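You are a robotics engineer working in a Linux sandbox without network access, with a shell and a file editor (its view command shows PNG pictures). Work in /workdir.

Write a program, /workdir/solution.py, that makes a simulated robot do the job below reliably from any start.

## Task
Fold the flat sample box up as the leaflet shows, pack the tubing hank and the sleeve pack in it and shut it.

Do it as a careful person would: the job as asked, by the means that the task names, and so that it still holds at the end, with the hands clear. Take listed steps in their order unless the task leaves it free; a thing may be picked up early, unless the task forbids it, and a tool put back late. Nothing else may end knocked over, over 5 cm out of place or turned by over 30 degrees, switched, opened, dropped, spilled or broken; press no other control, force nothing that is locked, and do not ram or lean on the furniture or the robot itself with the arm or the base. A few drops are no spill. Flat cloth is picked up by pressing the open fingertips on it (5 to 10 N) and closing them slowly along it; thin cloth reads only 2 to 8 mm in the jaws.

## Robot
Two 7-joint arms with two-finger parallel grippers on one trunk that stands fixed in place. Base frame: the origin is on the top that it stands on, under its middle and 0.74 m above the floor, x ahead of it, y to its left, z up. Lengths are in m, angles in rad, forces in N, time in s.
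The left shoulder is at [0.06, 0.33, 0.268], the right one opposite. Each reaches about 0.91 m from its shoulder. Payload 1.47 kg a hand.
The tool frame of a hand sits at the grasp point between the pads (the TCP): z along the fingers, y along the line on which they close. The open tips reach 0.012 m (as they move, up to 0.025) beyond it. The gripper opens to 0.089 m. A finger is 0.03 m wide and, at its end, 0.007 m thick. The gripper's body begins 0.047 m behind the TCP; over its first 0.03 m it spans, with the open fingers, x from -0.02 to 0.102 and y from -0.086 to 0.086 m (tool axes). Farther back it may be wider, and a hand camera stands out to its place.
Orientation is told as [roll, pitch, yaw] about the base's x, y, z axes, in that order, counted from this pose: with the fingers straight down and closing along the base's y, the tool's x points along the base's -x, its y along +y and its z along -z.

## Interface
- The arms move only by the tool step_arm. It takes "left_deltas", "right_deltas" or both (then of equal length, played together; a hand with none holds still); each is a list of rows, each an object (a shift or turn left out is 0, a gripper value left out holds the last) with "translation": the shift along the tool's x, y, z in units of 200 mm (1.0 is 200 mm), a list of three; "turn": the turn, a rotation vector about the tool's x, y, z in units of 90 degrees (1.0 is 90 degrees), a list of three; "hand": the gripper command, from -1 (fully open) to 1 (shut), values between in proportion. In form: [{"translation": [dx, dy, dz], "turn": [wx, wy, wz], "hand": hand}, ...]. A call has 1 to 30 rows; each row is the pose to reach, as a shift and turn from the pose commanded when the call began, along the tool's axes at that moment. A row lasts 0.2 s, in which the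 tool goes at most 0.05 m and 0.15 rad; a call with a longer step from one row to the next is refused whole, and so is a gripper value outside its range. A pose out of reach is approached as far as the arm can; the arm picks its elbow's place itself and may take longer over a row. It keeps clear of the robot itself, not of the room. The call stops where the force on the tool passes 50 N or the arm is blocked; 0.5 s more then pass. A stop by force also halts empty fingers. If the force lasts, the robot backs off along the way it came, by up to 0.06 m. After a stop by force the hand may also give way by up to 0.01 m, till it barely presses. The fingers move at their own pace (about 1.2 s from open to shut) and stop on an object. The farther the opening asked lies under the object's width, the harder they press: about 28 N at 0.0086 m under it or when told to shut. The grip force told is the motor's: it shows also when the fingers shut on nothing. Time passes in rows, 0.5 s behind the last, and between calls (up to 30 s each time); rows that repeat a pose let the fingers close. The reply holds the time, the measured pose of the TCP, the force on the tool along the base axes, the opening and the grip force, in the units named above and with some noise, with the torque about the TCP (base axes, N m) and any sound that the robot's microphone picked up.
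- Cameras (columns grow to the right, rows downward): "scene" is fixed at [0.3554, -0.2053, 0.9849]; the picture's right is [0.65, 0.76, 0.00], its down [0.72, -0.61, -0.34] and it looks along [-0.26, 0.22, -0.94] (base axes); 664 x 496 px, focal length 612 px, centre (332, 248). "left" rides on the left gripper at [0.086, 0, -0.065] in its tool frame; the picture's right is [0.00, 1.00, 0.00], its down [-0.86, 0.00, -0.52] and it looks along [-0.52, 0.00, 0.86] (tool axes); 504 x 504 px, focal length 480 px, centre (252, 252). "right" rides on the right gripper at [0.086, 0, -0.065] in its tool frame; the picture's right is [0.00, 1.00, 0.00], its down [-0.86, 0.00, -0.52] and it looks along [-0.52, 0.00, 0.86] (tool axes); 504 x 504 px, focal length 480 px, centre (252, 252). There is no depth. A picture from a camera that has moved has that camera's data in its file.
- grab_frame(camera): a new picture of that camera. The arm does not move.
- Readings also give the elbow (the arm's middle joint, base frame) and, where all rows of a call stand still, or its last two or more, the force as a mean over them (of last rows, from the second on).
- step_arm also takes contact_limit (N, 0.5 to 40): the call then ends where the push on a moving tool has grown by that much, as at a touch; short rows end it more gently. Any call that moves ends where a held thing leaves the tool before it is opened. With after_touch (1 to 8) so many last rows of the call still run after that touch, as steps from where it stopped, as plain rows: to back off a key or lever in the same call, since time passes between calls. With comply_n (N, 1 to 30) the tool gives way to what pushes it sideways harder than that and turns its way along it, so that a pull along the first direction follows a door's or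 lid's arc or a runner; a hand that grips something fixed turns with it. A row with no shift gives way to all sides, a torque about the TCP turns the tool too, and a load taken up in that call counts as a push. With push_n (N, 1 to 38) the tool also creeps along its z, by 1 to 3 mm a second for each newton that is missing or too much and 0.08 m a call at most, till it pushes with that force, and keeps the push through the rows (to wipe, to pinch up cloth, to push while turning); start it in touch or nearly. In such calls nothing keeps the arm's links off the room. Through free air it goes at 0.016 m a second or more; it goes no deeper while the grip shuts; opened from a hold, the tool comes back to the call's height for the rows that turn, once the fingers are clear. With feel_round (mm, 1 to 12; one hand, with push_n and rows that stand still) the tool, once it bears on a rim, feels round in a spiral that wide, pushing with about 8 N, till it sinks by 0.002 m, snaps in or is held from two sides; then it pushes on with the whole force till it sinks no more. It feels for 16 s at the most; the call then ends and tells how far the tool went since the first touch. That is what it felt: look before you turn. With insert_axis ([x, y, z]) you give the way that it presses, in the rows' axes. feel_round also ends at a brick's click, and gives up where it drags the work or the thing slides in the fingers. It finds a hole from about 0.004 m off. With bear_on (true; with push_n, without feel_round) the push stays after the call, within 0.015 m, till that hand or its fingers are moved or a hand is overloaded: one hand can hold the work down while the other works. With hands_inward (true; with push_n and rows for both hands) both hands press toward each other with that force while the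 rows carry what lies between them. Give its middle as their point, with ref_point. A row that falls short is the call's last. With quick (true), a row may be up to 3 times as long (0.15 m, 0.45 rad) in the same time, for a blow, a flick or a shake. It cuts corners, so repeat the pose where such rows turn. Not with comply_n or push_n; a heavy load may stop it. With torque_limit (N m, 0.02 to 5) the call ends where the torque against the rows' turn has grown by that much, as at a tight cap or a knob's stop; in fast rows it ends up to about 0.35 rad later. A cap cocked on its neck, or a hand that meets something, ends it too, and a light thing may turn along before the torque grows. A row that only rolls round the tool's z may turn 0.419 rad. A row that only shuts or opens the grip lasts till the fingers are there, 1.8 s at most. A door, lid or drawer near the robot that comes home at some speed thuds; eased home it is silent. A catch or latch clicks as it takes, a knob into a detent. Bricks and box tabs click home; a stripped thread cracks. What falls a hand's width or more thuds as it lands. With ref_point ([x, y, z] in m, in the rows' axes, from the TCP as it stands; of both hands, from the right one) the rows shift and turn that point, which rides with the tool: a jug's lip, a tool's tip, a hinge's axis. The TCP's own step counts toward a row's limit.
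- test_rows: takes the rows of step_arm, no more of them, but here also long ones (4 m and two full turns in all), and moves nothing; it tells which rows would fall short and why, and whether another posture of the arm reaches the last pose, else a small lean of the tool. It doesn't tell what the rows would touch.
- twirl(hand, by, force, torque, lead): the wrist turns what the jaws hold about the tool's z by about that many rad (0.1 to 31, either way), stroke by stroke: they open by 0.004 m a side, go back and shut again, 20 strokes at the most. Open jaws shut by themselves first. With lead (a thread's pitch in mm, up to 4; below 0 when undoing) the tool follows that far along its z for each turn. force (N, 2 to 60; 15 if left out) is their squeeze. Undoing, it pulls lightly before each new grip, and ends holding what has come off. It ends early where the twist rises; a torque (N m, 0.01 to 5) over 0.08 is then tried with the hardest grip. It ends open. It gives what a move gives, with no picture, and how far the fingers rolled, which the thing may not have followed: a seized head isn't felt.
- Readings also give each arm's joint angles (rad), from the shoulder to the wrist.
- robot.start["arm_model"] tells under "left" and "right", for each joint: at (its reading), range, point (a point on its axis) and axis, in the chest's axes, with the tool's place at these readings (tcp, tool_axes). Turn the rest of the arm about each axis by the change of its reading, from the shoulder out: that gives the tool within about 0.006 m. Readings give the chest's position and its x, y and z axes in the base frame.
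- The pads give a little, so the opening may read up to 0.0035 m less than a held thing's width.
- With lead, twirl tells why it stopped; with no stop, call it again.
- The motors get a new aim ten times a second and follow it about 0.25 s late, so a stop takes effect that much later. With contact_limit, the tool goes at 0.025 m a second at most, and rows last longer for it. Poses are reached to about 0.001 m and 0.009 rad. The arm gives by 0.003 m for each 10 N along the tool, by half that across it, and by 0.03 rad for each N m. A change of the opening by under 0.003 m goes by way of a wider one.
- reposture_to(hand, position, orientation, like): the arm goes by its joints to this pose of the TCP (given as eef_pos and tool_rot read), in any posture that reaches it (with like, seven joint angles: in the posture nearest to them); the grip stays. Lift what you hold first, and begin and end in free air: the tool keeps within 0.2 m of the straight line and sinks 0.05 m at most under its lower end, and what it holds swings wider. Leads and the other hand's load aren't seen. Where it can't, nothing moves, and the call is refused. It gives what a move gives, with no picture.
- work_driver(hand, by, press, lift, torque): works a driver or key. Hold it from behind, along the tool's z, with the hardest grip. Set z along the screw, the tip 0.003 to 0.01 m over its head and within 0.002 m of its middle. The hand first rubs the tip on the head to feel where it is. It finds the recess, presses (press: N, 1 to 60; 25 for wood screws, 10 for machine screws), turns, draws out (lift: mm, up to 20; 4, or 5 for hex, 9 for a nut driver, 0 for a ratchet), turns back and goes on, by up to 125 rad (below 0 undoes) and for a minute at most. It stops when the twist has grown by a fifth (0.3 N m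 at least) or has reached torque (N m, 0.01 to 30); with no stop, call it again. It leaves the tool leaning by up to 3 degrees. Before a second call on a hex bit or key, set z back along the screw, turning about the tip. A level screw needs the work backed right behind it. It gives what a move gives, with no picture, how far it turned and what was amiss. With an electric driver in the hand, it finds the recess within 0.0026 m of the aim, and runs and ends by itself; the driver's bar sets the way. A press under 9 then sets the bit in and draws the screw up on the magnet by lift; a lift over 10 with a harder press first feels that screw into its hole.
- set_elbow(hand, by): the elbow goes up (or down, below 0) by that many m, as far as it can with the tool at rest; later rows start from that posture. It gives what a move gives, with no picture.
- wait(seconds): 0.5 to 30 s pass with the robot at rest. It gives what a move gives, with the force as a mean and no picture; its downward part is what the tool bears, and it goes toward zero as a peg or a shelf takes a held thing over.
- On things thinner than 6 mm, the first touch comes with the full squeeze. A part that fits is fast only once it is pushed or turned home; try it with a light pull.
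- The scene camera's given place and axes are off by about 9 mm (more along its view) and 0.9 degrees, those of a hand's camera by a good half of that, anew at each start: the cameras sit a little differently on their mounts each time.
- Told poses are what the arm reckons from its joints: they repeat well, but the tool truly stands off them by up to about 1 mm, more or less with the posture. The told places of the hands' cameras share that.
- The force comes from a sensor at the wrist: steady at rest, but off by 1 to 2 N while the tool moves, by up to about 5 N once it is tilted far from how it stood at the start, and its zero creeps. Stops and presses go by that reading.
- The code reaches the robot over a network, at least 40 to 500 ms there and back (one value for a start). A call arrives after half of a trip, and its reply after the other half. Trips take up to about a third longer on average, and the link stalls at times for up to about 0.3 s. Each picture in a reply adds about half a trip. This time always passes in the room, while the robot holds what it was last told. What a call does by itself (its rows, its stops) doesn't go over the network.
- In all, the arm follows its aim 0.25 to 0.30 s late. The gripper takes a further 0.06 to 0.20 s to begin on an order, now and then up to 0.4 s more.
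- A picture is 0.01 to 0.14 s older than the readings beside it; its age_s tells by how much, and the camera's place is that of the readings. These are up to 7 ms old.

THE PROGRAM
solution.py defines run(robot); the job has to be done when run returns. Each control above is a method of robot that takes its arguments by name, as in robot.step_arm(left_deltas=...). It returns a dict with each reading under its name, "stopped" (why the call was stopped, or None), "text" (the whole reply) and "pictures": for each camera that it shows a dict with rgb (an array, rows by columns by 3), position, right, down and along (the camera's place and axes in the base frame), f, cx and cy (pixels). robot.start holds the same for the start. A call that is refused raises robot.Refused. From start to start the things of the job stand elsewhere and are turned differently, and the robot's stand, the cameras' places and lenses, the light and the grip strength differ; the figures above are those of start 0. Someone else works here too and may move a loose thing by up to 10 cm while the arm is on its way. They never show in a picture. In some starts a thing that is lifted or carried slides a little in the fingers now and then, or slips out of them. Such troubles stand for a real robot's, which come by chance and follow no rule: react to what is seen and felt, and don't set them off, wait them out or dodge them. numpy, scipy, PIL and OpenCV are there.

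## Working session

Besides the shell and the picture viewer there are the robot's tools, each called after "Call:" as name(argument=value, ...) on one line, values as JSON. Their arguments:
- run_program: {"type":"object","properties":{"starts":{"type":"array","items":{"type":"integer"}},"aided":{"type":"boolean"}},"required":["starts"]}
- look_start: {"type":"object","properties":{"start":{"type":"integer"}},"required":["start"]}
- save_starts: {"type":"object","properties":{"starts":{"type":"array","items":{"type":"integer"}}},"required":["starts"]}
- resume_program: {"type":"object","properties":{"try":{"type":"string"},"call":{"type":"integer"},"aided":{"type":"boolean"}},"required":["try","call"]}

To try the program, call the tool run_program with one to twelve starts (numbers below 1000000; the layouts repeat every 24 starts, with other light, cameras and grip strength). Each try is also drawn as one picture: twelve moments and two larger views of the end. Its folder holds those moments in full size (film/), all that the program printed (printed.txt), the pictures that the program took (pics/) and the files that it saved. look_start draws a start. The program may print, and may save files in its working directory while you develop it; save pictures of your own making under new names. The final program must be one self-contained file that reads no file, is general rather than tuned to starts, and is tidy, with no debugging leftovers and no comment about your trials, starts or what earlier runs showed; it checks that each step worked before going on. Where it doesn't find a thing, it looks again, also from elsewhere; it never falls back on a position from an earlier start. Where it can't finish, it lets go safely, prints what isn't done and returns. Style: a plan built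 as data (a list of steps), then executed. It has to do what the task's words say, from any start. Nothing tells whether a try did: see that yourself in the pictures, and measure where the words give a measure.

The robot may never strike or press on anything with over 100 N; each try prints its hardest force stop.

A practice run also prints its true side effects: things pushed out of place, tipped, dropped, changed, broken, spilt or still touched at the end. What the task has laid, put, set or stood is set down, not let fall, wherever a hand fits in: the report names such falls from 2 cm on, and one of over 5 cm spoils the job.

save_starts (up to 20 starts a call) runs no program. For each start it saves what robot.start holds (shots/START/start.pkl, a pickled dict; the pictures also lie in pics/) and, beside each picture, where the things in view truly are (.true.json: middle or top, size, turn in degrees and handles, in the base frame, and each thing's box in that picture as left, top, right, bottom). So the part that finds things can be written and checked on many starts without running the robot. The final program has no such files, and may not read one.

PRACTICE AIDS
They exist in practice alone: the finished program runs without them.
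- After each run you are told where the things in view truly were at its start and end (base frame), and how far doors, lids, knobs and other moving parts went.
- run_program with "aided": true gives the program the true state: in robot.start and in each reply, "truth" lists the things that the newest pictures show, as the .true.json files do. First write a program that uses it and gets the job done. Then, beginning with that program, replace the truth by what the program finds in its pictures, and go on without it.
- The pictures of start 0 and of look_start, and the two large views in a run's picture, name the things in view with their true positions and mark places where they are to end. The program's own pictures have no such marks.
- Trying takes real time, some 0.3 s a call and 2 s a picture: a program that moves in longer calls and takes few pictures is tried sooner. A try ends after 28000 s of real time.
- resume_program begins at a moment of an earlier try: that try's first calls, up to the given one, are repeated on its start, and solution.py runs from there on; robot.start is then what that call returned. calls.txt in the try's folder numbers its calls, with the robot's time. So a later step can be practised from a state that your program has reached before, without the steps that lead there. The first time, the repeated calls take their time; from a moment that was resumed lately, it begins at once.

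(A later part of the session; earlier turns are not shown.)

Call:
run_program(starts=[2,3,9,15,5,13,20,11], aided=true)

```text
start 2: the program crashed; ended at 478 s after 230 calls; force stops 1, the hardest at 52 N; side effects: flat box roll is still touched; flat box lid is still touched; flat box flap is still touched; picture: runs/071_start2/film.png
truly, at the start (base frame, m): flat sample box middle [0.204, -0.06, 0.002], turned 64.0 degrees; tubing hank middle [0.226, -0.322, 0.009], turned 129.0 degrees; flat sample box inside top [0.203, -0.06, 0.003], turned 64.0 degrees; sleeve pack middle [0.001, 0.148, 0.013], turned 129.0 degrees; flat sample box inner wall middle [0.321, -0.117, 0.002], turned to 0.0 degrees (shut 90.0, open 0.0); flat sample box wall top middle [0.3, -0.107, 0.002], turned to -0.0 degrees (shut 90.0, open 0.0); flat sample box front wall middle [0.28, -0.097, 0.002], turned to -0.0 degrees (shut 90.0, open 0.0); flat sample box right side middle [0.249, 0.031, 0.002], turned to 0.0 degrees (shut 90.0, open 0.0); flat sample box right back ear middle [0.174, 0.067, 0.002], turned to 0.0 degrees (shut 90.0, open 0.0); flat sample box left front ear middle [0.237, -0.188, 0.002], turned to -0.0 degrees (shut 90.0, open 0.0)
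truly, at the end (base frame, m): flat sample box middle [0.226, -0.061, 0.002], turned 0.0 degrees; tubing hank middle [0.226, -0.322, 0.009], turned 129.0 degrees; sleeve pack middle [0.255, 0.288, 0.013], turned 90.0 degrees; flat sample box lid middle [0.226, -0.049, 0.068], turned to 62.4 degrees (shut 90.0, open 0.0); flat sample box wall top middle [0.226, -0.122, 0.041], turned to 82.4 degrees (shut 90.0, open 0.0); flat sample box lid flap middle [0.226, -0.114, 0.087], turned to 58.7 degrees (shut 90.0, open 0.0); flat sample box front wall middle [0.226, -0.125, 0.021], turned to 89.3 degrees (shut 90.0, open 0.0); flat sample box inner wall middle [0.226, -0.118, 0.022], turned to 96.4 degrees (shut 90.0, open 0.0); flat sample box left lid wing middle [0.148, -0.058, 0.056], turned to 88.3 degrees (shut 90.0, open 0.0); flat sample box right lid wing middle [0.304, -0.058, 0.056], turned to 86.3 degrees (shut 90.0, open 0.0); flat sample box back wall middle [0.226, 0.004, 0.021], turned to 90.1 degrees (shut 90.0, open 0.0); flat sample box right side middle [0.308, -0.06, 0.021], turned to 88.4 degrees (shut 90.0, open 0.0); flat sample box left back ear middle [0.166, 0.0, 0.021], turned to 89.6 degrees (shut 90.0, open 0.0); flat sample box right back ear middle [0.286, 0.0, 0.021], turned to 89.6 degrees (shut 90.0, open 0.0); flat sample box left side middle [0.144, -0.061, 0.021], turned to 88.4 degrees (shut 90.0, open 0.0); leaflet middle [-0.223, -0.105, 0.133], turned 93.0 degrees
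truly, parts that move: flat sample box inner wall turns from 90 (shut) to 0 (open) degrees: 0 at the start, -1.1 to 107.9 on the way, 96.4 at the end; flat sample box wall top turns from 90 (shut) to 0 (open) degrees: -0 at the start, -1.6 to 98.4 on the way, 82.4 at the end; flat sample box front wall turns from 90 (shut) to 0 (open) degrees: -0 at the start, -0.8 to 90.8 on the way, 89.3 at the end; flat sample box right side turns from 90 (shut) to 0 (open) degrees: 0 at the start, -0.5 to 157.8 on the way, 88.4 at the end; flat sample box right back ear turns from 90 (shut) to 0 (open) degrees: 0 at the start, -69 to 112.3 on the way, 89.6 at the end; flat sample box left front ear turns from 90 (shut) to 0 (open) degrees: -0 at the start, -64.7 to 144.3 on the way, 89.6 at the end; flat sample box right lid wing turns from 90 (shut) to 0 (open) degrees: 0 at the start, 0 to 159.7 on the way, 86.3 at the end; flat sample box back wall turns from 90 (shut) to 0 (open) degrees: -0 at the start, -0.3 to 90.7 on the way, 90.1 at the end
Traceback (most recent call last):
  File "solution.py", line 751, in run
    j.go('left', *[push(t, step=2, wait=1) for t in (77, 79)]); see(j, 'right')
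    ~~~~^^^^^^^^^^^^^^^^^^^^^^^^^^^^^^^^^^^^^^^^^^^^^^^^^^^^^^
  File "solution.py", line 379, in go
    return self.arms.go({hand: list(ways)}, **options)
           ~~~~~~~~~~~~^^^^^^^^^^^^^^^^^^^^^^^^^^^^^^^
  File "solution.py", line 220, in go
    raise Failed('a move fell short: ' + stopped)
<run_path>.Failed: a move fell short: stopped in row 3 (left hand): the force on the tool passed its limit at 52 N (the readings are from after the stop); the commanded pose is now the measured one

start 3: the program crashed; ended at 509 s after 224 calls; force stops 1, the hardest at 54 N; side effects: flat box roll is still touched; flat box lid is still touched; picture: runs/071_start3/film.png
truly, at the start (base frame, m): flat sample box middle [0.197, -0.048, 0.002], turned 94.0 degrees; tubing hank middle [0.203, -0.279, 0.009], turned -18.0 degrees; flat sample box inside top [0.195, -0.048, 0.003], turned 94.0 degrees; sleeve pack middle [0.032, 0.187, 0.013], turned 43.0 degrees; flat sample box right front ear middle [0.276, 0.058, 0.002], turned to -0.0 degrees (shut 90.0, open 0.0); flat sample box inner wall middle [0.326, -0.04, 0.002], turned to 0.0 degrees (shut 90.0, open 0.0); flat sample box wall top middle [0.304, -0.041, 0.002], turned to -0.0 degrees (shut 90.0, open 0.0); flat sample box front wall middle [0.281, -0.043, 0.002], turned to -0.0 degrees (shut 90.0, open 0.0); flat sample box right side middle [0.191, 0.053, 0.002], turned to 0.0 degrees (shut 90.0, open 0.0); flat sample box left front ear middle [0.288, -0.144, 0.002], turned to -0.0 degrees (shut 90.0, open 0.0); flat sample box right back ear middle [0.108, 0.047, 0.002], turned to 0.0 degrees (shut 90.0, open 0.0); flat sample box left side middle [0.203, -0.149, 0.002],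 turned to 0.0 degrees (shut 90.0, open 0.0); flat sample box back wall middle [0.113, -0.053, 0.002], turned to -0.0 degrees (shut 90.0, open 0.0); flat sample box left back ear middle [0.121, -0.154, 0.002], turned to 0.0 degrees (shut 90.0, open 0.0)
truly, at the end (base frame, m): flat sample box middle [0.226, -0.061, 0.006], turned 1.0 degrees; sleeve pack middle [0.255, 0.289, 0.013], turned 90.0 degrees; flat sample box lid middle [0.226, -0.046, 0.086], turned to 45.2 degrees (shut 90.0, open 0.0); flat sample box wall top middle [0.227, -0.124, 0.041], turned to 82.2 degrees (shut 90.0, open 0.0); flat sample box front wall middle [0.227, -0.126, 0.021], turned to 89.8 degrees (shut 90.0, open 0.0); flat sample box inner wall middle [0.227, -0.119, 0.023], turned to 96.6 degrees (shut 90.0, open 0.0); flat sample box lid flap middle [0.226, -0.104, 0.114], turned to 77.0 degrees (shut 90.0, open 0.0); flat sample box left lid wing middle [0.146, -0.058, 0.077], turned to 77.4 degrees (shut 90.0, open 0.0); flat sample box right lid wing middle [0.306, -0.057, 0.077], turned to 79.2 degrees (shut 90.0, open 0.0); flat sample box right side middle [0.308, -0.061, 0.025], turned to 88.4 degrees (shut 90.0, open 0.0); flat sample box back wall middle [0.225, 0.001, 0.03], turned to 91.6 degrees (shut 90.0, open 0.0); flat sample box left back ear middle [0.164, -0.01, 0.029], turned to 110.0 degrees (shut 90.0, open 0.0); flat sample box right back ear middle [0.287, -0.009, 0.029], turned to 110.0 degrees (shut 90.0, open 0.0); flat sample box left side middle [0.144, -0.063, 0.025], turned to 88.4 degrees (shut 90.0, open 0.0); leaflet middle [-0.202, -0.062, 0.133], turned 96.0 degrees
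truly, parts that move: flat sample box right front ear turns from 90 (shut) to 0 (open) degrees: -0 at the start, -69.4 to 147.3 on the way, 90.1 at the end; flat sample box inner wall turns from 90 (shut) to 0 (open) degrees: 0 at the start, -1.4 to 108.1 on the way, 96.6 at the end; flat sample box wall top turns from 90 (shut) to 0 (open) degrees: -0 at the start, -2 to 98.6 on the way, 82.2 at the end; flat sample box front wall turns from 90 (shut) to 0 (open) degrees: -0 at the start, -0.2 to 90.8 on the way, 89.8 at the end; flat sample box right side turns from 90 (shut) to 0 (open) degrees: 0 at the start, -0.3 to 157.9 on the way, 88.4 at the end; flat sample box left front ear turns from 90 (shut) to 0 (open) degrees: -0 at the start, -68.4 to 146.4 on the way, 90.1 at the end; flat sample box right back ear turns from 90 (shut) to 0 (open) degrees: 0 at the start, -69.3 to 114.3 on the way, 110 at the end; flat sample box left side turns from 90 (shut) to 0 (open) degrees: 0 at the start, 0 to 157.7 on the way, 88.4 at the end
Traceback (most recent call last):
  File "solution.py", line 749, in run
    j.go('left', *[push(t, step=3) for t in (60, 65)]); see(j, 'right')
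    ~~~~^^^^^^^^^^^^^^^^^^^^^^^^^^^^^^^^^^^^^^^^^^^^^^
  File "solution.py", line 379, in go
    return self.arms.go({hand: list(ways)}, **options)
           ~~~~~~~~~~~~^^^^^^^^^^^^^^^^^^^^^^^^^^^^^^^
  File "solution.py", line 220, in go
    raise Failed('a move fell short: ' + stopped)
<run_path>.Failed: a move fell short: stopped in row 6 (left hand): the force on the tool passed its limit at 54 N (the readings are from after the stop); the commanded pose is now the measured one

start 9: the program crashed; ended at 295 s after 144 calls; force stops 0; side effects: none; picture: runs/071_start9/film.png
truly, at the start (base frame, m): flat sample box middle [0.197, -0.016, 0.002], turned 103.0 degrees; tubing hank middle [0.152, -0.256, 0.009], turned 91.0 degrees; flat sample box inside top [0.195, -0.016, 0.003], turned 103.0 degrees; sleeve pack middle [0.151, 0.253, 0.013], turned -135.0 degrees; flat sample box left front ear middle [0.303, -0.094, 0.002], turned to -0.0 degrees (shut 90.0, open 0.0); flat sample box right front ear middle [0.256, 0.102, 0.002], turned to -0.0 degrees (shut 90.0, open 0.0); flat sample box inner wall middle [0.323, 0.015, 0.002], turned to 0.0 degrees (shut 90.0, open 0.0); flat sample box wall top middle [0.301, 0.009, 0.002], turned to -0.0 degrees (shut 90.0, open 0.0); flat sample box front wall middle [0.278, 0.004, 0.002], turned to -0.0 degrees (shut 90.0, open 0.0); flat sample box left side middle [0.221, -0.114, 0.002], turned to 0.0 degrees (shut 90.0, open 0.0); flat sample box right side middle [0.173, 0.083, 0.002], turned to 0.0 degrees (shut 90.0, open 0.0); flat sample box left back ear middle [0.14, -0.133, 0.002], turned to 0.0 degrees (shut 90.0, open 0.0); yellow probe sleeve middle [0.252, 0.449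, 0.007], turned -90.0 degrees; flat sample box back wall middle [0.116, -0.035, 0.002], turned to -0.0 degrees (shut 90.0, open 0.0); flat sample box right back ear middle [0.093, 0.063, 0.002], turned to 0.0 degrees (shut 90.0, open 0.0)
truly, at the end (base frame, m): flat sample box middle [0.289, 0.002, 0.002], turned 92.0 degrees; tubing hank middle [0.152, -0.256, 0.009], turned 91.0 degrees; flat sample box inside top [0.287, 0.002, 0.003], turned 92.0 degrees; sleeve pack middle [0.255, 0.29, 0.013], turned -90.0 degrees; flat sample box wall top middle [0.35, 0.004, 0.041], turned to 82.2 degrees (shut 90.0, open 0.0); flat sample box inner wall middle [0.346, 0.004, 0.022], turned to 96.7 degrees (shut 90.0, open 0.0); flat sample box front wall middle [0.353, 0.004, 0.021], turned to 89.3 degrees (shut 90.0, open 0.0); flat sample box right front ear middle [0.348, 0.062, 0.022], turned to 89.5 degrees (shut 90.0, open 0.0); flat sample box left side middle [0.291, -0.08, 0.021], turned to 88.4 degrees (shut 90.0, open 0.0); flat sample box right side middle [0.286, 0.084, 0.021], turned to 88.4 degrees (shut 90.0, open 0.0); flat sample box right back ear middle [0.226, 0.06, 0.021], turned to 89.4 degrees (shut 90.0, open 0.0); flat sample box back wall middle [0.205, 0.0, 0.002], turned to 0.1 degrees (shut 90.0, open 0.0); flat sample box lid middle [0.127, -0.002, 0.002], turned to -0.1 degrees (shut 90.0, open 0.0); flat sample box left lid wing middle [0.127, -0.094, 0.002], turned to -0.0 degrees (shut 90.0, open 0.0); flat sample box lid flap middle [0.053, -0.004, 0.002], turned to -0.0 degrees (shut 90.0, open 0.0)
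truly, parts that move: flat sample box left front ear turns from 90 (shut) to 0 (open) degrees: -0 at the start, -70.1 to 143.7 on the way, 89.5 at the end; flat sample box right front ear turns from 90 (shut) to 0 (open) degrees: -0 at the start, -68.3 to 145.3 on the way, 89.5 at the end; flat sample box inner wall turns from 90 (shut) to 0 (open) degrees: 0 at the start, -0.3 to 107.5 on the way, 96.7 at the end; flat sample box wall top turns from 90 (shut) to 0 (open) degrees: -0 at the start, -0.7 to 99.4 on the way, 82.2 at the end; flat sample box front wall turns from 90 (shut) to 0 (open) degrees: -0 at the start, -0.7 to 90.8 on the way, 89.3 at the end; flat sample box left side turns from 90 (shut) to 0 (open) degrees: 0 at the start, 0 to 158.1 on the way, 88.4 at the end; flat sample box right side turns from 90 (shut) to 0 (open) degrees: 0 at the start, -0.8 to 157.6 on the way, 88.4 at the end; flat sample box left back ear turns from 90 (shut) to 0 (open) degrees: 0 at the start, -70 to 113.2 on the way, 89.4 at the end
Traceback (most recent call last):
  File "solution.py", line 690, in run
    j.press_tabs(); j.let_go('left', 100); j.travel('left', Way(np.array([300., 280, 160]), A(30))); j.box = see(j, 'right')
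                                           ~~~~~~~~^^^^^^^^^^^^^^^^^^^^^^^^^^^^^^^^^^^^^^^^^^^^^^^^
  File "solution.py", line 391, in travel
    self.arms.swing(hand, replace(way, tip=np.array([*way.tip[:2], max(z, way.tip[2])])))
    ~~~~~~~~~~~~~~~^^^^^^^^^^^^^^^^^^^^^^^^^^^^^^^^^^^^^^^^^^^^^^^^^^^^^^^^^^^^^^^^^^^^^^
  File "solution.py", line 230, in swing
    self.reply = self.robot.reposture_to(
                 ~~~~~~~~~~~~~~~~~~~~~~~^
Refused: it found no way there; nothing moved

start 15: the program crashed; ended at 228 s after 112 calls; force stops 0; side effects: flat box is still touched; flat box front is still touched; flat box roll is still touched; picture: runs/071_start15/film.png
truly, at the start (base frame, m): flat sample box middle [0.168, -0.083, 0.002], turned 84.0 degrees; tubing hank middle [0.203, -0.314, 0.009], turned -82.0 degrees; flat sample box inside top [0.167, -0.082, 0.003], turned 84.0 degrees; sleeve pack middle [0.09, 0.188, 0.013], turned -140.0 degrees; flat sample box inner wall middle [0.297, -0.095, 0.002], turned to 0.0 degrees (shut 90.0, open 0.0); flat sample box wall top middle [0.275, -0.093, 0.002], turned to -0.0 degrees (shut 90.0, open 0.0); flat sample box right front ear middle [0.263, 0.01, 0.002], turned to -0.0 degrees (shut 90.0, open 0.0); flat sample box front wall middle [0.252, -0.091, 0.002], turned to -0.0 degrees (shut 90.0, open 0.0); flat sample box left front ear middle [0.243, -0.191, 0.002], turned to -0.0 degrees (shut 90.0, open 0.0); flat sample box right side middle [0.178, 0.018, 0.002], turned to 0.0 degrees (shut 90.0, open 0.0); flat sample box left side middle [0.159, -0.183, 0.002], turned to 0.0 degrees (shut 90.0, open 0.0); flat sample box right back ear middle [0.095, 0.026, 0.002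], turned to 0.0 degrees (shut 90.0, open 0.0); flat sample box back wall middle [0.085, -0.075, 0.002], turned to -0.0 degrees (shut 90.0, open 0.0); flat sample box left back ear middle [0.076, -0.175, 0.002], turned to 0.0 degrees (shut 90.0, open 0.0)
truly, at the end (base frame, m): flat sample box middle [0.271, 0.0, 0.001], turned 91.0 degrees; tubing hank middle [0.203, -0.314, 0.009], turned -82.0 degrees; flat sample box inside top [0.269, 0.0, 0.003], turned 91.0 degrees; sleeve pack middle [0.255, 0.291, 0.013], turned -90.0 degrees; flat sample box wall top middle [0.377, 0.002, 0.001], turned to -1.6 degrees (shut 90.0, open 0.0); flat sample box inner wall middle [0.4, 0.002, 0.0], turned to -1.5 degrees (shut 90.0, open 0.0); flat sample box front wall middle [0.354, 0.001, 0.001], turned to -0.3 degrees (shut 90.0, open 0.0); flat sample box right back ear middle [0.209, 0.06, 0.022], turned to 89.2 degrees (shut 90.0, open 0.0); flat sample box back wall middle [0.187, -0.001, 0.001], turned to 0.3 degrees (shut 90.0, open 0.0); flat sample box right front ear middle [0.331, 0.06, 0.023], turned to 89.3 degrees (shut 90.0, open 0.0); flat sample box left back ear middle [0.211, -0.062, 0.022], turned to 89.3 degrees (shut 90.0, open 0.0); flat sample box right side middle [0.269, 0.083, 0.021], turned to 86.1 degrees (shut 90.0, open 0.0); flat sample box left side middle [0.272, -0.083, 0.021], turned to 85.5 degrees (shut 90.0, open 0.0); flat sample box lid middle [0.108, -0.003, 0.002], turned to -0.0 degrees (shut 90.0, open 0.0); flat sample box right lid wing middle [0.104, 0.088, 0.002], turned to 0.0 degrees (shut 90.0, open 0.0); flat sample box left lid wing middle [0.108, -0.094, 0.002], turned to -0.0 degrees (shut 90.0, open 0.0)
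truly, parts that move: flat sample box inner wall turns from 90 (shut) to 0 (open) degrees: 0 at the start, -6.3 to 0 on the way, -1.5 at the end; flat sample box wall top turns from 90 (shut) to 0 (open) degrees: -0 at the start, -9 to -0 on the way, -1.6 at the end; flat sample box right front ear turns from 90 (shut) to 0 (open) degrees: -0 at the start, -69 to 145.1 on the way, 89.3 at the end; flat sample box front wall turns from 90 (shut) to 0 (open) degrees: -0 at the start, -0.5 to 0.1 on the way, -0.3 at the end; flat sample box left front ear turns from 90 (shut) to 0 (open) degrees: -0 at the start, -66.5 to 145.5 on the way, 89.6 at the end; flat sample box right side turns from 90 (shut) to 0 (open) degrees: 0 at the start, -1.1 to 157.7 on the way, 86.1 at the end; flat sample box left side turns from 90 (shut) to 0 (open) degrees: 0 at the start, 0 to 157.1 on the way, 85.5 at the end; flat sample box right back ear turns from 90 (shut) to 0 (open) degrees: 0 at the start, -68.9 to 113.6 on the way, 89.2 at the end
Traceback (most recent call last):
  File "solution.py", line 685, in run
    j.raise_front_wall(); j.box = see(j, 'right')
    ~~~~~~~~~~~~~~~~~~^^
  File "solution.py", line 512, in raise_front_wall
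    self.lift_edge('right', -90, 103.2, 43.3, 0, axes)
    ~~~~~~~~~~~~~~^^^^^^^^^^^^^^^^^^^^^^^^^^^^^^^^^^^^
  File "solution.py", line 424, in lift_edge
    self.arms.press({hand: push * outward + 3 * UP, OTHER[hand]: (7 + 1.6 * push) * UP - push / 2 * outward})
    ~~~~~~~~~~~~~~~^^^^^^^^^^^^^^^^^^^^^^^^^^^^^^^^^^^^^^^^^^^^^^^^^^^^^^^^^^^^^^^^^^^^^^^^^^^^^^^^^^^^^^^^^^
  File "solution.py", line 260, in press
    raise Failed('the fingers found nothing firm to bear on')
<run_path>.Failed: the fingers found nothing firm to bear on

start 5: the program crashed; ended at 250 s after 110 calls; force stops 0; side effects: flat box is still touched; flat box front is still touched; flat box roll is still touched; picture: runs/071_start5/film.png
truly, at the start (base frame, m): flat sample box middle [0.159, -0.019, 0.002], turned 99.0 degrees; tubing hank middle [0.196, -0.301, 0.009], turned -92.0 degrees; flat sample box inside top [0.158, -0.019, 0.003], turned 99.0 degrees; sleeve pack middle [0.106, 0.161, 0.013], turned 65.0 degrees; flat sample box inner wall middle [0.287, 0.001, 0.002], turned to 0.0 degrees (shut 90.0, open 0.0); flat sample box wall top middle [0.265, -0.002, 0.002], turned to -0.0 degrees (shut 90.0, open 0.0); flat sample box right front ear middle [0.227, 0.094, 0.002], turned to -0.0 degrees (shut 90.0, open 0.0); flat sample box front wall middle [0.242, -0.006, 0.002], turned to -0.0 degrees (shut 90.0, open 0.0); flat sample box left front ear middle [0.259, -0.106, 0.002], turned to -0.0 degrees (shut 90.0, open 0.0)
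truly, at the end (base frame, m): flat sample box middle [0.269, 0.0, 0.001], turned 91.0 degrees; tubing hank middle [0.196, -0.301, 0.009], turned -92.0 degrees; sleeve pack middle [0.255, 0.289, 0.013], turned 90.0 degrees; flat sample box wall top middle [0.376, 0.002, 0.001], turned to -1.5 degrees (shut 90.0, open 0.0); flat sample box inner wall middle [0.399, 0.002, 0.0], turned to -1.5 degrees (shut 90.0, open 0.0); flat sample box front wall middle [0.353, 0.001, 0.001], turned to -0.2 degrees (shut 90.0, open 0.0); flat sample box right back ear middle [0.207, 0.059, 0.022], turned to 89.4 degrees (shut 90.0, open 0.0); flat sample box back wall middle [0.186, -0.002, 0.001], turned to 0.3 degrees (shut 90.0, open 0.0); flat sample box right front ear middle [0.329, 0.059, 0.022], turned to 89.6 degrees (shut 90.0, open 0.0); flat sample box left back ear middle [0.209, -0.062, 0.022], turned to 89.3 degrees (shut 90.0, open 0.0); flat sample box right side middle [0.268, 0.082, 0.021], turned to 86.6 degrees (shut 90.0, open 0.0); flat sample box left front ear middle [0.331, -0.058, 0.023], turned to 89.5 degrees (shut 90.0, open 0.0); flat sample box left side middle [0.271, -0.083, 0.021], turned to 85.9 degrees (shut 90.0, open 0.0); flat sample box lid middle [0.107, -0.003, 0.002], turned to -0.0 degrees (shut 90.0, open 0.0); flat sample box right lid wing middle [0.103, 0.088, 0.002], turned to 0.0 degrees (shut 90.0, open 0.0); leaflet middle [-0.199, 0.002, 0.133], turned 88.0 degrees
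truly, parts that move: flat sample box inner wall turns from 90 (shut) to 0 (open) degrees: 0 at the start, -6 to 0 on the way, -1.5 at the end; flat sample box wall top turns from 90 (shut) to 0 (open) degrees: -0 at the start, -10.7 to -0 on the way, -1.5 at the end; flat sample box right front ear turns from 90 (shut) to 0 (open) degrees: -0 at the start, -68.7 to 145.7 on the way, 89.6 at the end; flat sample box front wall turns from 90 (shut) to 0 (open) degrees: -0 at the start, -0.5 to 0.2 on the way, -0.2 at the end; flat sample box left front ear turns from 90 (shut) to 0 (open) degrees: -0 at the start, -60.9 to 146.6 on the way, 89.5 at the end; flat sample box right side turns from 90 (shut) to 0 (open) degrees: 0 at the start, -0.7 to 157.7 on the way, 86.6 at the end; flat sample box right back ear turns from 90 (shut) to 0 (open) degrees: 0 at the start, -68.7 to 113 on the way, 89.4 at the end; flat sample box back wall turns from 90 (shut) to 0 (open) degrees: -0 at the start, -0.3 to 0.3 on the way, 0.3 at the end
Traceback (most recent call last):
  File "solution.py", line 685, in run
    j.raise_front_wall(); j.box = see(j, 'right')
    ~~~~~~~~~~~~~~~~~~^^
  File "solution.py", line 512, in raise_front_wall
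    self.lift_edge('right', -90, 103.2, 43.3, 0, axes)
    ~~~~~~~~~~~~~~^^^^^^^^^^^^^^^^^^^^^^^^^^^^^^^^^^^^
  File "solution.py", line 424, in lift_edge
    self.arms.press({hand: push * outward + 3 * UP, OTHER[hand]: (7 + 1.6 * push) * UP - push / 2 * outward})
    ~~~~~~~~~~~~~~~^^^^^^^^^^^^^^^^^^^^^^^^^^^^^^^^^^^^^^^^^^^^^^^^^^^^^^^^^^^^^^^^^^^^^^^^^^^^^^^^^^^^^^^^^^
  File "solution.py", line 260, in press
    raise Failed('the fingers found nothing firm to bear on')
<run_path>.Failed: the fingers found nothing firm to bear on

start 13: the program crashed; ended at 564 s after 242 calls; force stops 0; side effects: flat box lid is still touched; picture: runs/071_start13/film.png
truly, at the start (base frame, m): flat sample box middle [0.25, -0.114, 0.002], turned 101.0 degrees; tubing hank middle [0.22, -0.376, 0.009], turned -145.0 degrees; flat sample box inside top [0.248, -0.114, 0.003], turned 101.0 degrees; sleeve pack middle [0.188, 0.091, 0.013], turned -36.0 degrees; flat sample box inner wall middle [0.377, -0.09, 0.002], turned to 0.0 degrees (shut 90.0, open 0.0); flat sample box wall top middle [0.355, -0.094, 0.002], turned to -0.0 degrees (shut 90.0, open 0.0); flat sample box right front ear middle [0.315, 0.001, 0.002], turned to -0.0 degrees (shut 90.0, open 0.0); flat sample box front wall middle [0.332, -0.099, 0.002], turned to -0.0 degrees (shut 90.0, open 0.0); flat sample box left front ear middle [0.352, -0.198, 0.002], turned to -0.0 degrees (shut 90.0, open 0.0); flat sample box right side middle [0.232, -0.015, 0.002], turned to 0.0 degrees (shut 90.0, open 0.0); flat sample box left side middle [0.269, -0.213, 0.002], turned to 0.0 degrees (shut 90.0, open 0.0); flat sample box right back ear middle [0.15, -0.03, 0.002], turned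 to 0.0 degrees (shut 90.0, open 0.0); flat sample box back wall middle [0.168, -0.129, 0.002], turned to -0.0 degrees (shut 90.0, open 0.0)
truly, at the end (base frame, m): flat sample box middle [0.18, -0.162, 0.002], turned -15.0 degrees; tubing hank middle [0.22, -0.376, 0.009], turned -145.0 degrees; sleeve pack middle [0.255, 0.289, 0.013], turned -90.0 degrees; flat sample box lid middle [0.181, -0.158, 0.05], turned to 79.3 degrees (shut 90.0, open 0.0); flat sample box wall top middle [0.164, -0.221, 0.041], turned to 81.2 degrees (shut 90.0, open 0.0); flat sample box lid flap middle [0.166, -0.214, 0.045], turned to 96.9 degrees (shut 90.0, open 0.0); flat sample box front wall middle [0.163, -0.225, 0.021], turned to 89.3 degrees (shut 90.0, open 0.0); flat sample box inner wall middle [0.165, -0.218, 0.022], turned to 97.6 degrees (shut 90.0, open 0.0); flat sample box back wall middle [0.196, -0.101, 0.021], turned to 91.2 degrees (shut 90.0, open 0.0); flat sample box left lid wing middle [0.106, -0.143, 0.037], turned to 91.3 degrees (shut 90.0, open 0.0); flat sample box right lid wing middle [0.269, -0.184, 0.051], turned to 0.4 degrees (shut 90.0, open 0.0); flat sample box right side middle [0.259, -0.183, 0.021], turned to 88.3 degrees (shut 90.0, open 0.0); flat sample box left side middle [0.101, -0.141, 0.021], turned to 88.4 degrees (shut 90.0, open 0.0); leaflet middle [-0.167, -0.182, 0.133], turned 93.0 degrees
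truly, parts that move: flat sample box inner wall turns from 90 (shut) to 0 (open) degrees: 0 at the start, -0.8 to 109.1 on the way, 97.6 at the end; flat sample box wall top turns from 90 (shut) to 0 (open) degrees: -0 at the start, -0.1 to 98.4 on the way, 81.2 at the end; flat sample box right front ear turns from 90 (shut) to 0 (open) degrees: -0 at the start, -66.8 to 147.2 on the way, 89.7 at the end; flat sample box front wall turns from 90 (shut) to 0 (open) degrees: -0 at the start, -0 to 90.8 on the way, 89.3 at the end; flat sample box left front ear turns from 90 (shut) to 0 (open) degrees: -0 at the start, -72.7 to 146 on the way, 89.5 at the end; flat sample box right side turns from 90 (shut) to 0 (open) degrees: 0 at the start, -0.3 to 157.2 on the way, 88.3 at the end; flat sample box left side turns from 90 (shut) to 0 (open) degrees: 0 at the start, 0 to 158.9 on the way, 88.4 at the end; flat sample box right back ear turns from 90 (shut) to 0 (open) degrees: 0 at the start, -66.8 to 125.7 on the way, 102.4 at the end
Traceback (most recent call last):
  File "solution.py", line 753, in run
    j.go('right', Way(now.tip + 2 * UP, a.aim['right'].axes, step=3), Way(now.tip + 4 * UP + 25 * back, a.aim['right'].axes, step=8), Way(now.tip + 40 * UP + 50 * back, a.aim['right'].axes))
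    ~~~~^^^^^^^^^^^^^^^^^^^^^^^^^^^^^^^^^^^^^^^^^^^^^^^^^^^^^^^^^^^^^^^^^^^^^^^^^^^^^^^^^^^^^^^^^^^^^^^^^^^^^^^^^^^^^^^^^^^^^^^^^^^^^^^^^^^^^^^^^^^^^^^^^^^^^^^^^^^^^^^^^^^^^^^^^^^^^^^^^^^^^^
  File "solution.py", line 379, in go
    return self.arms.go({hand: list(ways)}, **options)
           ~~~~~~~~~~~~^^^^^^^^^^^^^^^^^^^^^^^^^^^^^^^
  File "solution.py", line 220, in go
    raise Failed('a move fell short: ' + stopped)
<run_path>.Failed: a move fell short: out of reach

start 20: the program crashed; ended at 563 s after 275 calls; force stops 0; side effects: sample pack on the floor; tubing hank on the floor; picture: runs/071_start20/film.png
truly, at the start (base frame, m): flat sample box middle [0.262, -0.065, 0.002], turned 73.0 degrees; tubing hank middle [0.229, -0.285, 0.009], turned 44.0 degrees; flat sample box inside top [0.26, -0.065, 0.003], turned 73.0 degrees; sleeve pack middle [0.313, 0.204, 0.013], turned 161.0 degrees; flat sample box right front ear middle [0.372, 0.006, 0.002], turned to -0.0 degrees (shut 90.0, open 0.0); flat sample box right side middle [0.291, 0.031, 0.002], turned to 0.0 degrees (shut 90.0, open 0.0); flat sample box inner wall middle [0.385, -0.103, 0.002], turned to 0.0 degrees (shut 90.0, open 0.0); flat sample box wall top middle [0.364, -0.097, 0.002], turned to -0.0 degrees (shut 90.0, open 0.0); flat sample box front wall middle [0.342, -0.09, 0.002], turned to -0.0 degrees (shut 90.0, open 0.0); flat sample box left front ear middle [0.313, -0.187, 0.002], turned to -0.0 degrees (shut 90.0, open 0.0); flat sample box right back ear middle [0.212, 0.055, 0.002], turned to 0.0 degrees (shut 90.0, open 0.0); flat sample box left side middle [0.232, -0.162, 0.002], turned to 0.0 degrees (shut 90.0, open 0.0); flat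 sample box back wall middle [0.181, -0.041, 0.002], turned to -0.0 degrees (shut 90.0, open 0.0); flat sample box right lid wing middle [0.13, 0.07, 0.002], turned to 0.0 degrees (shut 90.0, open 0.0); flat sample box left back ear middle [0.153, -0.138, 0.002], turned to 0.0 degrees (shut 90.0, open 0.0); flat sample box lid middle [0.106, -0.018, 0.002], turned to -0.0 degrees (shut 90.0, open 0.0)
truly, at the end (base frame, m): flat sample box middle [0.58, 0.019, -0.663], turned 81.0 degrees; tubing hank middle [0.722, 0.007, -0.731], turned -20.0 degrees; sleeve pack middle [0.564, 0.056, -0.727], turned 0.0 degrees; yellow probe sleeve middle [0.302, 0.449, 0.007], turned -90.0 degrees; green probe sleeve middle [0.206, 0.456, 0.007], turned -90.0 degrees; red probe sleeve middle [0.254, 0.484, 0.007], turned -90.0 degrees; blue probe sleeve middle [0.35, 0.476, 0.007], turned -90.0 degrees; leaflet middle [-0.187, 0.058, 0.133], turned 89.0 degrees
truly, parts that move: flat sample box right front ear turns from 90 (shut) to 0 (open) degrees: -0 at the start, -68.6 to 146.4 on the way, 89.5 at the end; flat sample box right side turns from 90 (shut) to 0 (open) degrees: 0 at the start, -0.9 to 157.7 on the way, 88.3 at the end; flat sample box inner wall turns from 90 (shut) to 0 (open) degrees: 0 at the start, -0.3 to 108.9 on the way, 97.6 at the end; flat sample box wall top turns from 90 (shut) to 0 (open) degrees: -0 at the start, -0 to 98.4 on the way, 81.2 at the end; flat sample box front wall turns from 90 (shut) to 0 (open) degrees: -0 at the start, -0.2 to 90.8 on the way, 89.3 at the end; flat sample box left front ear turns from 90 (shut) to 0 (open) degrees: -0 at the start, -69.4 to 146.3 on the way, 89.5 at the end; flat sample box right back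 ear turns from 90 (shut) to 0 (open) degrees: 0 at the start, -68.6 to 113.9 on the way, 89.3 at the end; flat sample box left side turns from 90 (shut) to 0 (open) degrees: 0 at the start, 0 to 157.9 on the way, 88.3 at the end
Traceback (most recent call last):
  File "solution.py", line 735, in run
    brace(-30, -53.3); X = 10
    ~~~~~^^^^^^^^^^^^
  File "solution.py", line 706, in brace
    a.press({'right': 18 * UP - 2 * j.box.axes @ heading(90)})
    ~~~~~~~^^^^^^^^^^^^^^^^^^^^^^^^^^^^^^^^^^^^^^^^^^^^^^^^^^^
  File "solution.py", line 260, in press
    raise Failed('the fingers found nothing firm to bear on')
<run_path>.Failed: the fingers found nothing firm to bear on

start 11: the program crashed; ended at 605 s after 275 calls; force stops 0; side effects: sample pack on the floor; tubing hank on the floor; picture: runs/071_start11/film.png
truly, at the start (base frame, m): flat sample box middle [0.189, -0.04, 0.002], turned 76.0 degrees; tubing hank middle [0.216, -0.278, 0.009], turned 152.0 degrees; flat sample box inside top [0.188, -0.039, 0.003], turned 76.0 degrees; sleeve pack middle [0.108, 0.175, 0.013], turned 106.0 degrees; flat sample box right front ear middle [0.296, 0.037, 0.002], turned to -0.0 degrees (shut 90.0, open 0.0); flat sample box inner wall middle [0.315, -0.071, 0.002], turned to 0.0 degrees (shut 90.0, open 0.0); flat sample box right side middle [0.214, 0.058, 0.002], turned to 0.0 degrees (shut 90.0, open 0.0); flat sample box wall top middle [0.293, -0.066, 0.002], turned to -0.0 degrees (shut 90.0, open 0.0); flat sample box front wall middle [0.271, -0.06, 0.002], turned to -0.0 degrees (shut 90.0, open 0.0); flat sample box left front ear middle [0.247, -0.158, 0.002], turned to -0.0 degrees (shut 90.0, open 0.0); flat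 sample box right back ear middle [0.133, 0.078, 0.002], turned to 0.0 degrees (shut 90.0, open 0.0); flat sample box back wall middle [0.108, -0.019, 0.002], turned to -0.0 degrees (shut 90.0, open 0.0); flat sample box left side middle [0.165, -0.138, 0.002], turned to 0.0 degrees (shut 90.0, open 0.0); flat sample box right lid wing middle [0.052, 0.089, 0.002], turned to 0.0 degrees (shut 90.0, open 0.0)
truly, at the end (base frame, m): flat sample box middle [0.42, -0.067, -0.698], turned 93.0 degrees; tubing hank middle [0.411, -0.099, -0.731], turned -81.0 degrees; flat sample box inside top [0.422, -0.067, -0.7], turned 93.0 degrees; sleeve pack middle [0.434, -0.014, -0.727], turned -11.0 degrees; yellow probe sleeve middle [0.252, 0.449, 0.007], turned -90.0 degrees; green probe sleeve middle [0.156, 0.456, 0.007], turned -90.0 degrees; blue probe sleeve middle [0.3, 0.476, 0.007], turned -90.0 degrees; red probe sleeve middle [0.204, 0.484, 0.007], turned -90.0 degrees
truly, parts that move: flat sample box right front ear turns from 90 (shut) to 0 (open) degrees: -0 at the start, -70.5 to 147.6 on the way, 89.5 at the end; flat sample box inner wall turns from 90 (shut) to 0 (open) degrees: 0 at the start, -0.9 to 108.9 on the way, 97.5 at the end; flat sample box right side turns from 90 (shut) to 0 (open) degrees: 0 at the start, -0.5 to 158.2 on the way, 88.3 at the end; flat sample box wall top turns from 90 (shut) to 0 (open) degrees: -0 at the start, -1.5 to 98.3 on the way, 81.3 at the end; flat sample box front wall turns from 90 (shut) to 0 (open) degrees: -0 at the start, -0.9 to 90.7 on the way, 89.3 at the end; flat sample box left front ear turns from 90 (shut) to 0 (open) degrees: -0 at the start, -71.9 to 146.9 on the way, 89.5 at the end; flat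 sample box right back ear turns from 90 (shut) to 0 (open) degrees: 0 at the start, -70.5 to 111.7 on the way, 89 at the end; flat sample box back wall turns from 90 (shut) to 0 (open) degrees: -0 at the start, -16.9 to 90.7 on the way, -16.9 at the end
Traceback (most recent call last):
  File "solution.py", line 735, in run
    brace(-30, -53.3); X = 10
    ~~~~~^^^^^^^^^^^^
  File "solution.py", line 706, in brace
    a.press({'right': 18 * UP - 2 * j.box.axes @ heading(90)})
    ~~~~~~~^^^^^^^^^^^^^^^^^^^^^^^^^^^^^^^^^^^^^^^^^^^^^^^^^^^
  File "solution.py", line 260, in press
    raise Failed('the fingers found nothing firm to bear on')
<run_path>.Failed: the fingers found nothing firm to bear on
```

```bash
cd /workdir; sh dev/sum.sh | cut -c1-1300
```

```text
/071_start11
NOTE NOTE 100 150 100 two | NOTE NOTE carry left Grip(y=0, cam=180, width=40, opening=64) 20 106.0 90 | #33 RFE23 | #41 RFE11 | #58 RBE-33 RFE-33 RS86 | #63 RBE89 RFE90 RS77 | #66 RS87 | #85 LBE-34 LFE-34 LS87 | #90 LBE89 LFE90 LS80 box(-2,-0,0,t0) | #93 LS87 box(-2,-0,0,t0) | #113 FW41 IW4 WT50 | #116 FW91 IW41 LFE92 LS90 RFE92 RS91 WT98 | #118 IW48 LFE90 RFE90 | #125 FW89 IW103 LS88 RS88 WT76 | #127 heard: click, click | #132 IW98 WT81 | #155 LW50 | #171 FLAP78 | #187 RW48 | #202 BW34 FLAP87 LID10 box(-1,2,0,t0) | #206 BW12 FLAP78 | #209 BW91 FLAP58 LID25 | #212 BW44 FLAP69 LID9 | NOTE NOTE carry right Grip(y=30.5, cam=180, width=22, opening=37) -15 320 0.0 | NOTE NOTE carry left Grip(y=0, cam=-90, width=70, opening=88) 10 90.0 180.0 | #255 BW39 LW94 | #257 BW50 box(-1,-81,0,t1) | #259 BW31 box(0,-149,0,t0) | #261 BW-17 LID5 RW90 box(0,-186,1,t29) | #262 heard: thud, thud | #263  box(-68,-183,3,t180)
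  last: #275 605s | r [-37.1 -36.4 -7. ] e[-0.8 -0. -0.8] F[0.2 -0.1 0.4] g0.0
/071_start13
NOTE NOTE 166 172 128 funnel | NOTE NOTE carry left Grip(y=0, cam=90, width=70, opening=88) 10 -36.0 270 | #32 RFE24 | #38  box(-2,-0,1,t0) | #40 RFE11 | #58 RBE-31 RFE-31 RS86 | #63 RBE89 RFE90 RS74 | #66 RS86 | #86 LBE-35 LFE-35 LS87 | #91 LBE89 LFE89 LS80 | #94 LS88 | #115 FW41 IW3 WT50 | #118 FW91 IW41 LFE91 LS90 RFE93 RS91 WT98 | #120 IW48 RFE90 | #127 FW89 IW102 LS88 RS88 WT76 | #129 heard: click, click | #134 IW98 WT81 | #158 LW92 | #176 FLAP93 | #192 RW63 | #204 BW35 FLAP86 LID10 | #208 BW12 FLAP90 | #211 BW87 | #214 BW39 LID1 | #223 BW91 LBE91 LID35 RBE91 RW77 box(-2,-3,2,t0) | #225 LID50 RW84 box(-3,-4,2,t0) | #229 BW52 LBE89 LID25 RBE89 RW63 box(-45,-100,-16,t0) | #237 BW92 FW91 LID50 RBE126 RW54 box(-0,-3,0,t8) | #239 FLAP107 FW89 LID69 RBE115 RW15 box(-0,-3,0,t0) | #241 FLAP114 LBE110 LID78 RBE110 RW2 box(-0,-3,0,t0) | #242 out of reach, approached as far as the arm can: row 8 (row 8: the arm would meet the robot's body; short by 0.011 m and 0.
  last: #242 564s | r [28.8 -99.4 53.3] e[-1. 19. -27.6] F[-0.1 -0.3 0.6] g0.0 q[83 -62 -47 177 132 -49 6] right hand out of reach, approached as far as the arm can: row 8 (row 8
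/071_start15
NOTE NOTE 100 172 100 two | NOTE NOTE carry left Grip(y=0, cam=90, width=70, opening=88) 20 -140.0 270 | #32 RFE22 | #38 RFE24 box(-1,3,1,t0) | #40 RFE11 | #58 RBE-32 RFE-32 RS86 | #63 RBE89 RFE89 RS78 | #66 RS86 | #86 LBE-30 LFE-30 LS85 | #91 LBE89 LFE90 LS77 | #94 LS86
  last: #112 228s | r [14.6 -117.  2.2] e[1.2 -5.1 6.5] F[-1.2 -5. 8.6] g0.0
s/071_start2
NOTE NOTE 166 138 166 plain | NOTE NOTE carry left Grip(y=0, cam=180, width=40, opening=64) 10 129.0 90 | #32 RFE23 | #38  box(-3,-2,1,t0) | #40 RFE12 | #57 RBE-32 RFE-32 RS85 | #62 RBE90 RFE90 RS74 | #65 RS86 | #84 LBE-30 LFE-30 LS85 | #89 LBE90 LFE90 LS71 | #92 LS85 | #113 FW40 IW5 WT49 | #116 FW91 IW41 LFE93 LS91 RFE93 RS91 WT98 | #118 IW48 LFE91 RFE91 | #125 FW89 IW101 LS88 RS88 WT78 | #127 heard: click, click | #132 IW97 WT82 | #157 LW88 | #174 FLAP70 | #192 RW86 | #204 BW35 FLAP86 LID10 box(0,2,0,t0) | #208 BW12 FLAP70 | #211 BW87 | #214 BW37 LID1 | #223 BW91 LID35 | #225 LID51 | #227 LID60 | #229 FLAP62 LFE89 LID62 RFE89 | #230 passed its limit at 52 N (the readings are from after the stop); the commanded pose is now the measured one
  last: #230 478s | l [-1.3 -0.3 74.5] e[-1.3 7.2 20. ] F[-2.8 3.9 9.6] g0.0 stopped in row 3 (left hand): the force on the tool passed its limit at 52 N (the readings are from a
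/071_start20
NOTE NOTE 115 172 115 two | NOTE NOTE carry left Grip(y=0, cam=90, width=70, opening=88) 10 161.0 270 | #32 RFE22 | #38  box(-3,1,1,t0) | #40 RFE11 | #57 RBE-32 RFE-32 RS85 | #62 RBE90 RFE90 RS74 | #65 RS86 | #85 LBE-32 LFE-32 LS86 | #90 LBE89 LFE90 LS77 | #93 LS86 | #114 FW41 IW4 WT49 | #117 FW91 IW41 LFE93 LS91 RFE93 RS91 WT98 | #119 IW49 LFE91 RFE91 | #126 FW89 IW103 LS88 RS88 WT76 | #128 heard: click, click | #133 IW97 WT82 | #156 LW56 | #174 FLAP92 | #190 RW56 | #202 BW35 FLAP86 LID10 | #206 BW12 FLAP90 LID0 | #209 BW91 FLAP74 LID23 box(1,-4,-1,t0) | #212 BW43 FLAP87 LID7 box(1,-3,-1,t0) | NOTE NOTE carry right Grip(y=30.5, cam=0, width=22, opening=37) 10 340 0.0 | NOTE NOTE carry left Grip(y=0, cam=90, width=70, opening=88) 10 -90.0 180.0 | #255 BW40 LW93 RW93 | #257 BW51 box(-1,-79,0,t2) | #259 BW34 RW91 box(-1,-149,0,t0) | #261 BW14 LID5 box(-2,-194,0,t0) | #263 BW29 LW56 RW56 box(-2,-233,2,t95) | #264 heard: thud, thud
  last: #275 563s | r [-37.5 -40.2 -6.4] e[-0. 0.3 -0.1] F[-0. 0.4 0.3] g0.0
s/071_start3
NOTE NOTE 153 146 153 plain | NOTE NOTE carry left Grip(y=0, cam=-90, width=70, opening=88) 28 43.0 90 | #32 RFE23 | #38  box(-2,1,1,t0) | #40 RFE11 | #57 RBE-33 RFE-33 RS86 | #62 RBE90 RFE90 RS76 | #65 RS87 | #84 LBE-32 LFE-32 LS86 | #89 LBE90 LFE90 LS76 box(-2,0,0,t0) | #92 LS86 box(-2,0,0,t0) | #114 FW41 IW2 WT51 | #117 FW91 IW41 LFE93 LS91 RFE93 RS91 WT98 | #119 IW48 LFE91 RFE91 | #126 FW89 IW101 LS88 RS88 WT78 | #128 heard: click, click | #133 IW97 WT82 | #157 LW79 | #173 FLAP77 | #191 RW80 | #203 BW35 FLAP86 LID10 | #207 BW12 FLAP77 | #210 BW87 | #213 BW38 LID1 | #221 BW91 LID36 | #223 LBE96 LID46 box(0,0,0,t2) | #224 passed its limit at 54 N (the readings are from after the stop); the commanded pose is now the measured one
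  last: #224 509s | l [-1.4 5.3 97.7] e[-1.4 4.8 22.5] F[-1.6 3.3 4.8] g0.0 stopped in row 6 (left hand): the force on the tool passed its limit at 54 N (the readings are from af
s/071_start5
NOTE NOTE 166 131 166 plain | NOTE NOTE carry left Grip(y=0, cam=-90, width=70, opening=88) 20 65.0 90 | #32 RFE24 | #38  box(-1,-2,1,t0) | #40 RFE12 | #57 RBE-32 RFE-32 RS86 | #62 RBE90 RFE90 RS74 | #65 RS87 | #84 LBE-28 LFE-28 LS85 | #89 LFE90 LS75 | #92 LBE89 LS86
  last: #110 250s | r [16.3 -114.7 2.3] e[1. -3.7 6. ] F[-1.1 -4.9 9.1] g0.0
s/071_start9
NOTE NOTE 153 138 128 funnel | NOTE NOTE carry left Grip(y=0, cam=90, width=70, opening=88) 28 -135.0 270 | #32 RFE22 | #38  box(2,0,1,t0) | #40 RFE11 | #57 RBE-31 RFE-31 RS85 | #62 RBE90 RFE90 RS76 | #65 RS86 | #84 LBE-32 LFE-32 LS85 | #89 LBE90 LFE90 LS75 box(-2,0,0,t0) | #92 LS86 box(-2,0,0,t0) | #113 FW41 IW2 WT50 | #116 FW91 IW42 LFE93 LS91 RFE93 RS91 WT98 | #118 IW48 LFE91 RFE91 | NOTE NOTE the inner wall did not go down | #125 FW52 IW42 LFE89 LS86 RFE89 RS86 WT56 box(1,-5,1,t0) | #129 FW88 IW63 LFE91 LS88 RFE91 RS88 WT82 | #131 LFE89 RFE89 WT84 | #138 IW101 WT77 | #140 heard: click, click
  last: #143 295s | l [4.1 27. 149.8] e[-0.7 0.9 -0.2] F[0.5 -0.4 0.4] g0.0
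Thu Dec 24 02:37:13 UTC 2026
```

```bash
cd /workdir
awk -F'[# ]' '$2>=100 && $2<=107' runs/071_start15/log.txt | sed 's/ q\[[^]]*\]//g' | cut -c1-150;  awk -F'[# ]' '$2>=219 && $2<=229' runs/071_start13/log.txt | sed 's/ q\[[^]]*\]//g;  s/ [LR]FE=[-0-9]*//g' | cut -c1-150; awk -F'[# ]' '$2>=117 && $2<=124' runs/071_start9/log.txt | grep -v SEE | cut -c1-90;  awk -F'[# ]' '$2>=117 && $2<=124' runs/071_start3/log.txt | grep -v SEE | cut -c1-90
```

```text
NOTE 100 172 100 two
#100 207s | l [4.7 25.6 10.4] e[-0.3 -0.4 2.2] F[2.1 1.4 6.3] g0.0
#101 209s | l [4.8 25.6 10.1] e[-6.4 -0.1 11.8] F[-0.7 4.7 27.7] g0.0
#102 210s | l [4.9 25.7 10.2] e[-6.9 1.2 13.4] F[-1.7 7.7 32.9] g0.0
#103 212s | r [-0.6 -170.  2.5] e[-0.6 0.1 0. ] F[0.3 0.1 -0.1] g0.0
#104 215s | r [-0.2 -163.8 0.1] e[-0.2 -2.6 1.1] F[-0.7 -3.2 -0.1] g0.0
#105 217s | r [1. -152.4 -5.5] e[0.6 -0.6 1.4] F[0.5 -2.2 1.6] g0.0
#106 219s | r [4.7 -146.5 -2.2] e[-0.7 -0.2 0.3] F[-1.1 -0.8 1.8] g0.0
#107 220s | r [7.5 -139.6 -2.4] e[0.3 -2.3 2.4] F[-0.7 -3.6 3.4] g0.0
#219 518s | r [89.6 38.6 36.4] e[4.8 3. 8.3] F[3.2 1.5 16.5] g0.0
#220 520s | r [89.5 38.5 36.1] e[5. 2.9 9.7] F[1.4 -1.1 22.2] g0.0
#221 523s | l [39.5 79.8 130.6] e[-0.5 -0.3 1.4] F[-0.4 0.9 0.2] g0.0
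#222 526s | l [40.3 25.5 107.3] e[0.3 -0.3 2.2] F[-1.1 0.9 2.2] g0.0
#223 SEE BW=91 FLAP=90 FW=89 IW=98 LBE=91 LID=35 LW=91 RBE=91 RS=88 RW=77 WT=81 box=([-2.0, -3.0, 2.0], 2, 0)
#224 529s | l [39.8 8.9 90.4] e[-0.2 -0.2 2. ] F[-0.4 1.6 1.7] g0.0
#225 SEE BW=91 FLAP=90 FW=89 IW=98 LBE=91 LID=50 LW=91 RBE=91 RS=88 RW=84 WT=81 box=([-3.0, -4.0, 2.0], 2, 0)
#226 531s | r [90.1 37.2 59.4] e[-0.1 -0.3 -0.6] F[-0.2 -0.2 0. ] g0.0
#227 532s | r [130. -60.3 69.8] e[0. -0.3 -0.2] F[-0.3 -0.1 0.5] g0.0
#228 534s | l [0. 9. 89.8] e[0. -0.1 1.4] F[0.3 -0.3 0.4] g0.0
#229 SEE BW=52 FLAP=90 IW=98 LBE=89 LID=25 LS=88 LW=91 RBE=89 RS=88 RW=63 WT=81 box=([-45.0, -100.0, 2.0], -16, 0)
#117 248s | r [-9.8 -50.5 3.2] e[0.2 2. 1.2] F[-0.4 2.1 6.8] g30.0
#119 250s | r [-9.6 -53.8 3.5] e[0.4 3.7 0. ] F[-2.1 4.9 7.2] g24.4
#120 252s | r [-9.4 -54.7 3.6] e[0.6 5.3 0.1] F[-1.8 7.2 8. ] g23.2
#121 253s | r [-9.4 -56. 3.5] e[0.6 4.5 0. ] F[-1.6 5.9 7.7] g21.2
#122 255s | r [-9.6 -56.8 3.5] e[0.4 3.7 0. ] F[-0.6 3.8 6.4] g20.0
#123 256s | r [-9.5 -60.7 2.3] e[0.5 0.3 -1.2] F[-0.1 -0.2 0.4] g87.6
#124 258s | r [-8.7 -60.3 79.2] e[1.3 0.7 -0.8] F[0.3 -0.1 -0.2] g88.0
#118 276s | r [-10.4 -51.2 3.3] e[-0.4 1.3 1.3] F[-1.1 2.5 6.2] g30.0
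#120 279s | r [-10.5 -54.7 3.6] e[-0.5 2.8 0.1] F[0.3 4.2 4.8] g24.5
#121 281s | r [-10.4 -57.7 3.7] e[-0.4 2.3 0.2] F[0.2 4.3 5. ] g18.5
#122 284s | r [-10.3 -61.2 3.7] e[-0.3 -0.7 0.2] F[0.6 -0.8 2.7] g11.2
#123 286s | r [-10.3 -62.3 3.9] e[-0.3 -1.8 0.4] F[0.3 -3.3 2.1] g9.2
#124 287s | r [-10.6 -60.6 3.2] e[-0.6 0.4 -0.3] F[-0.5 -0.2 1.1] g36.5
```

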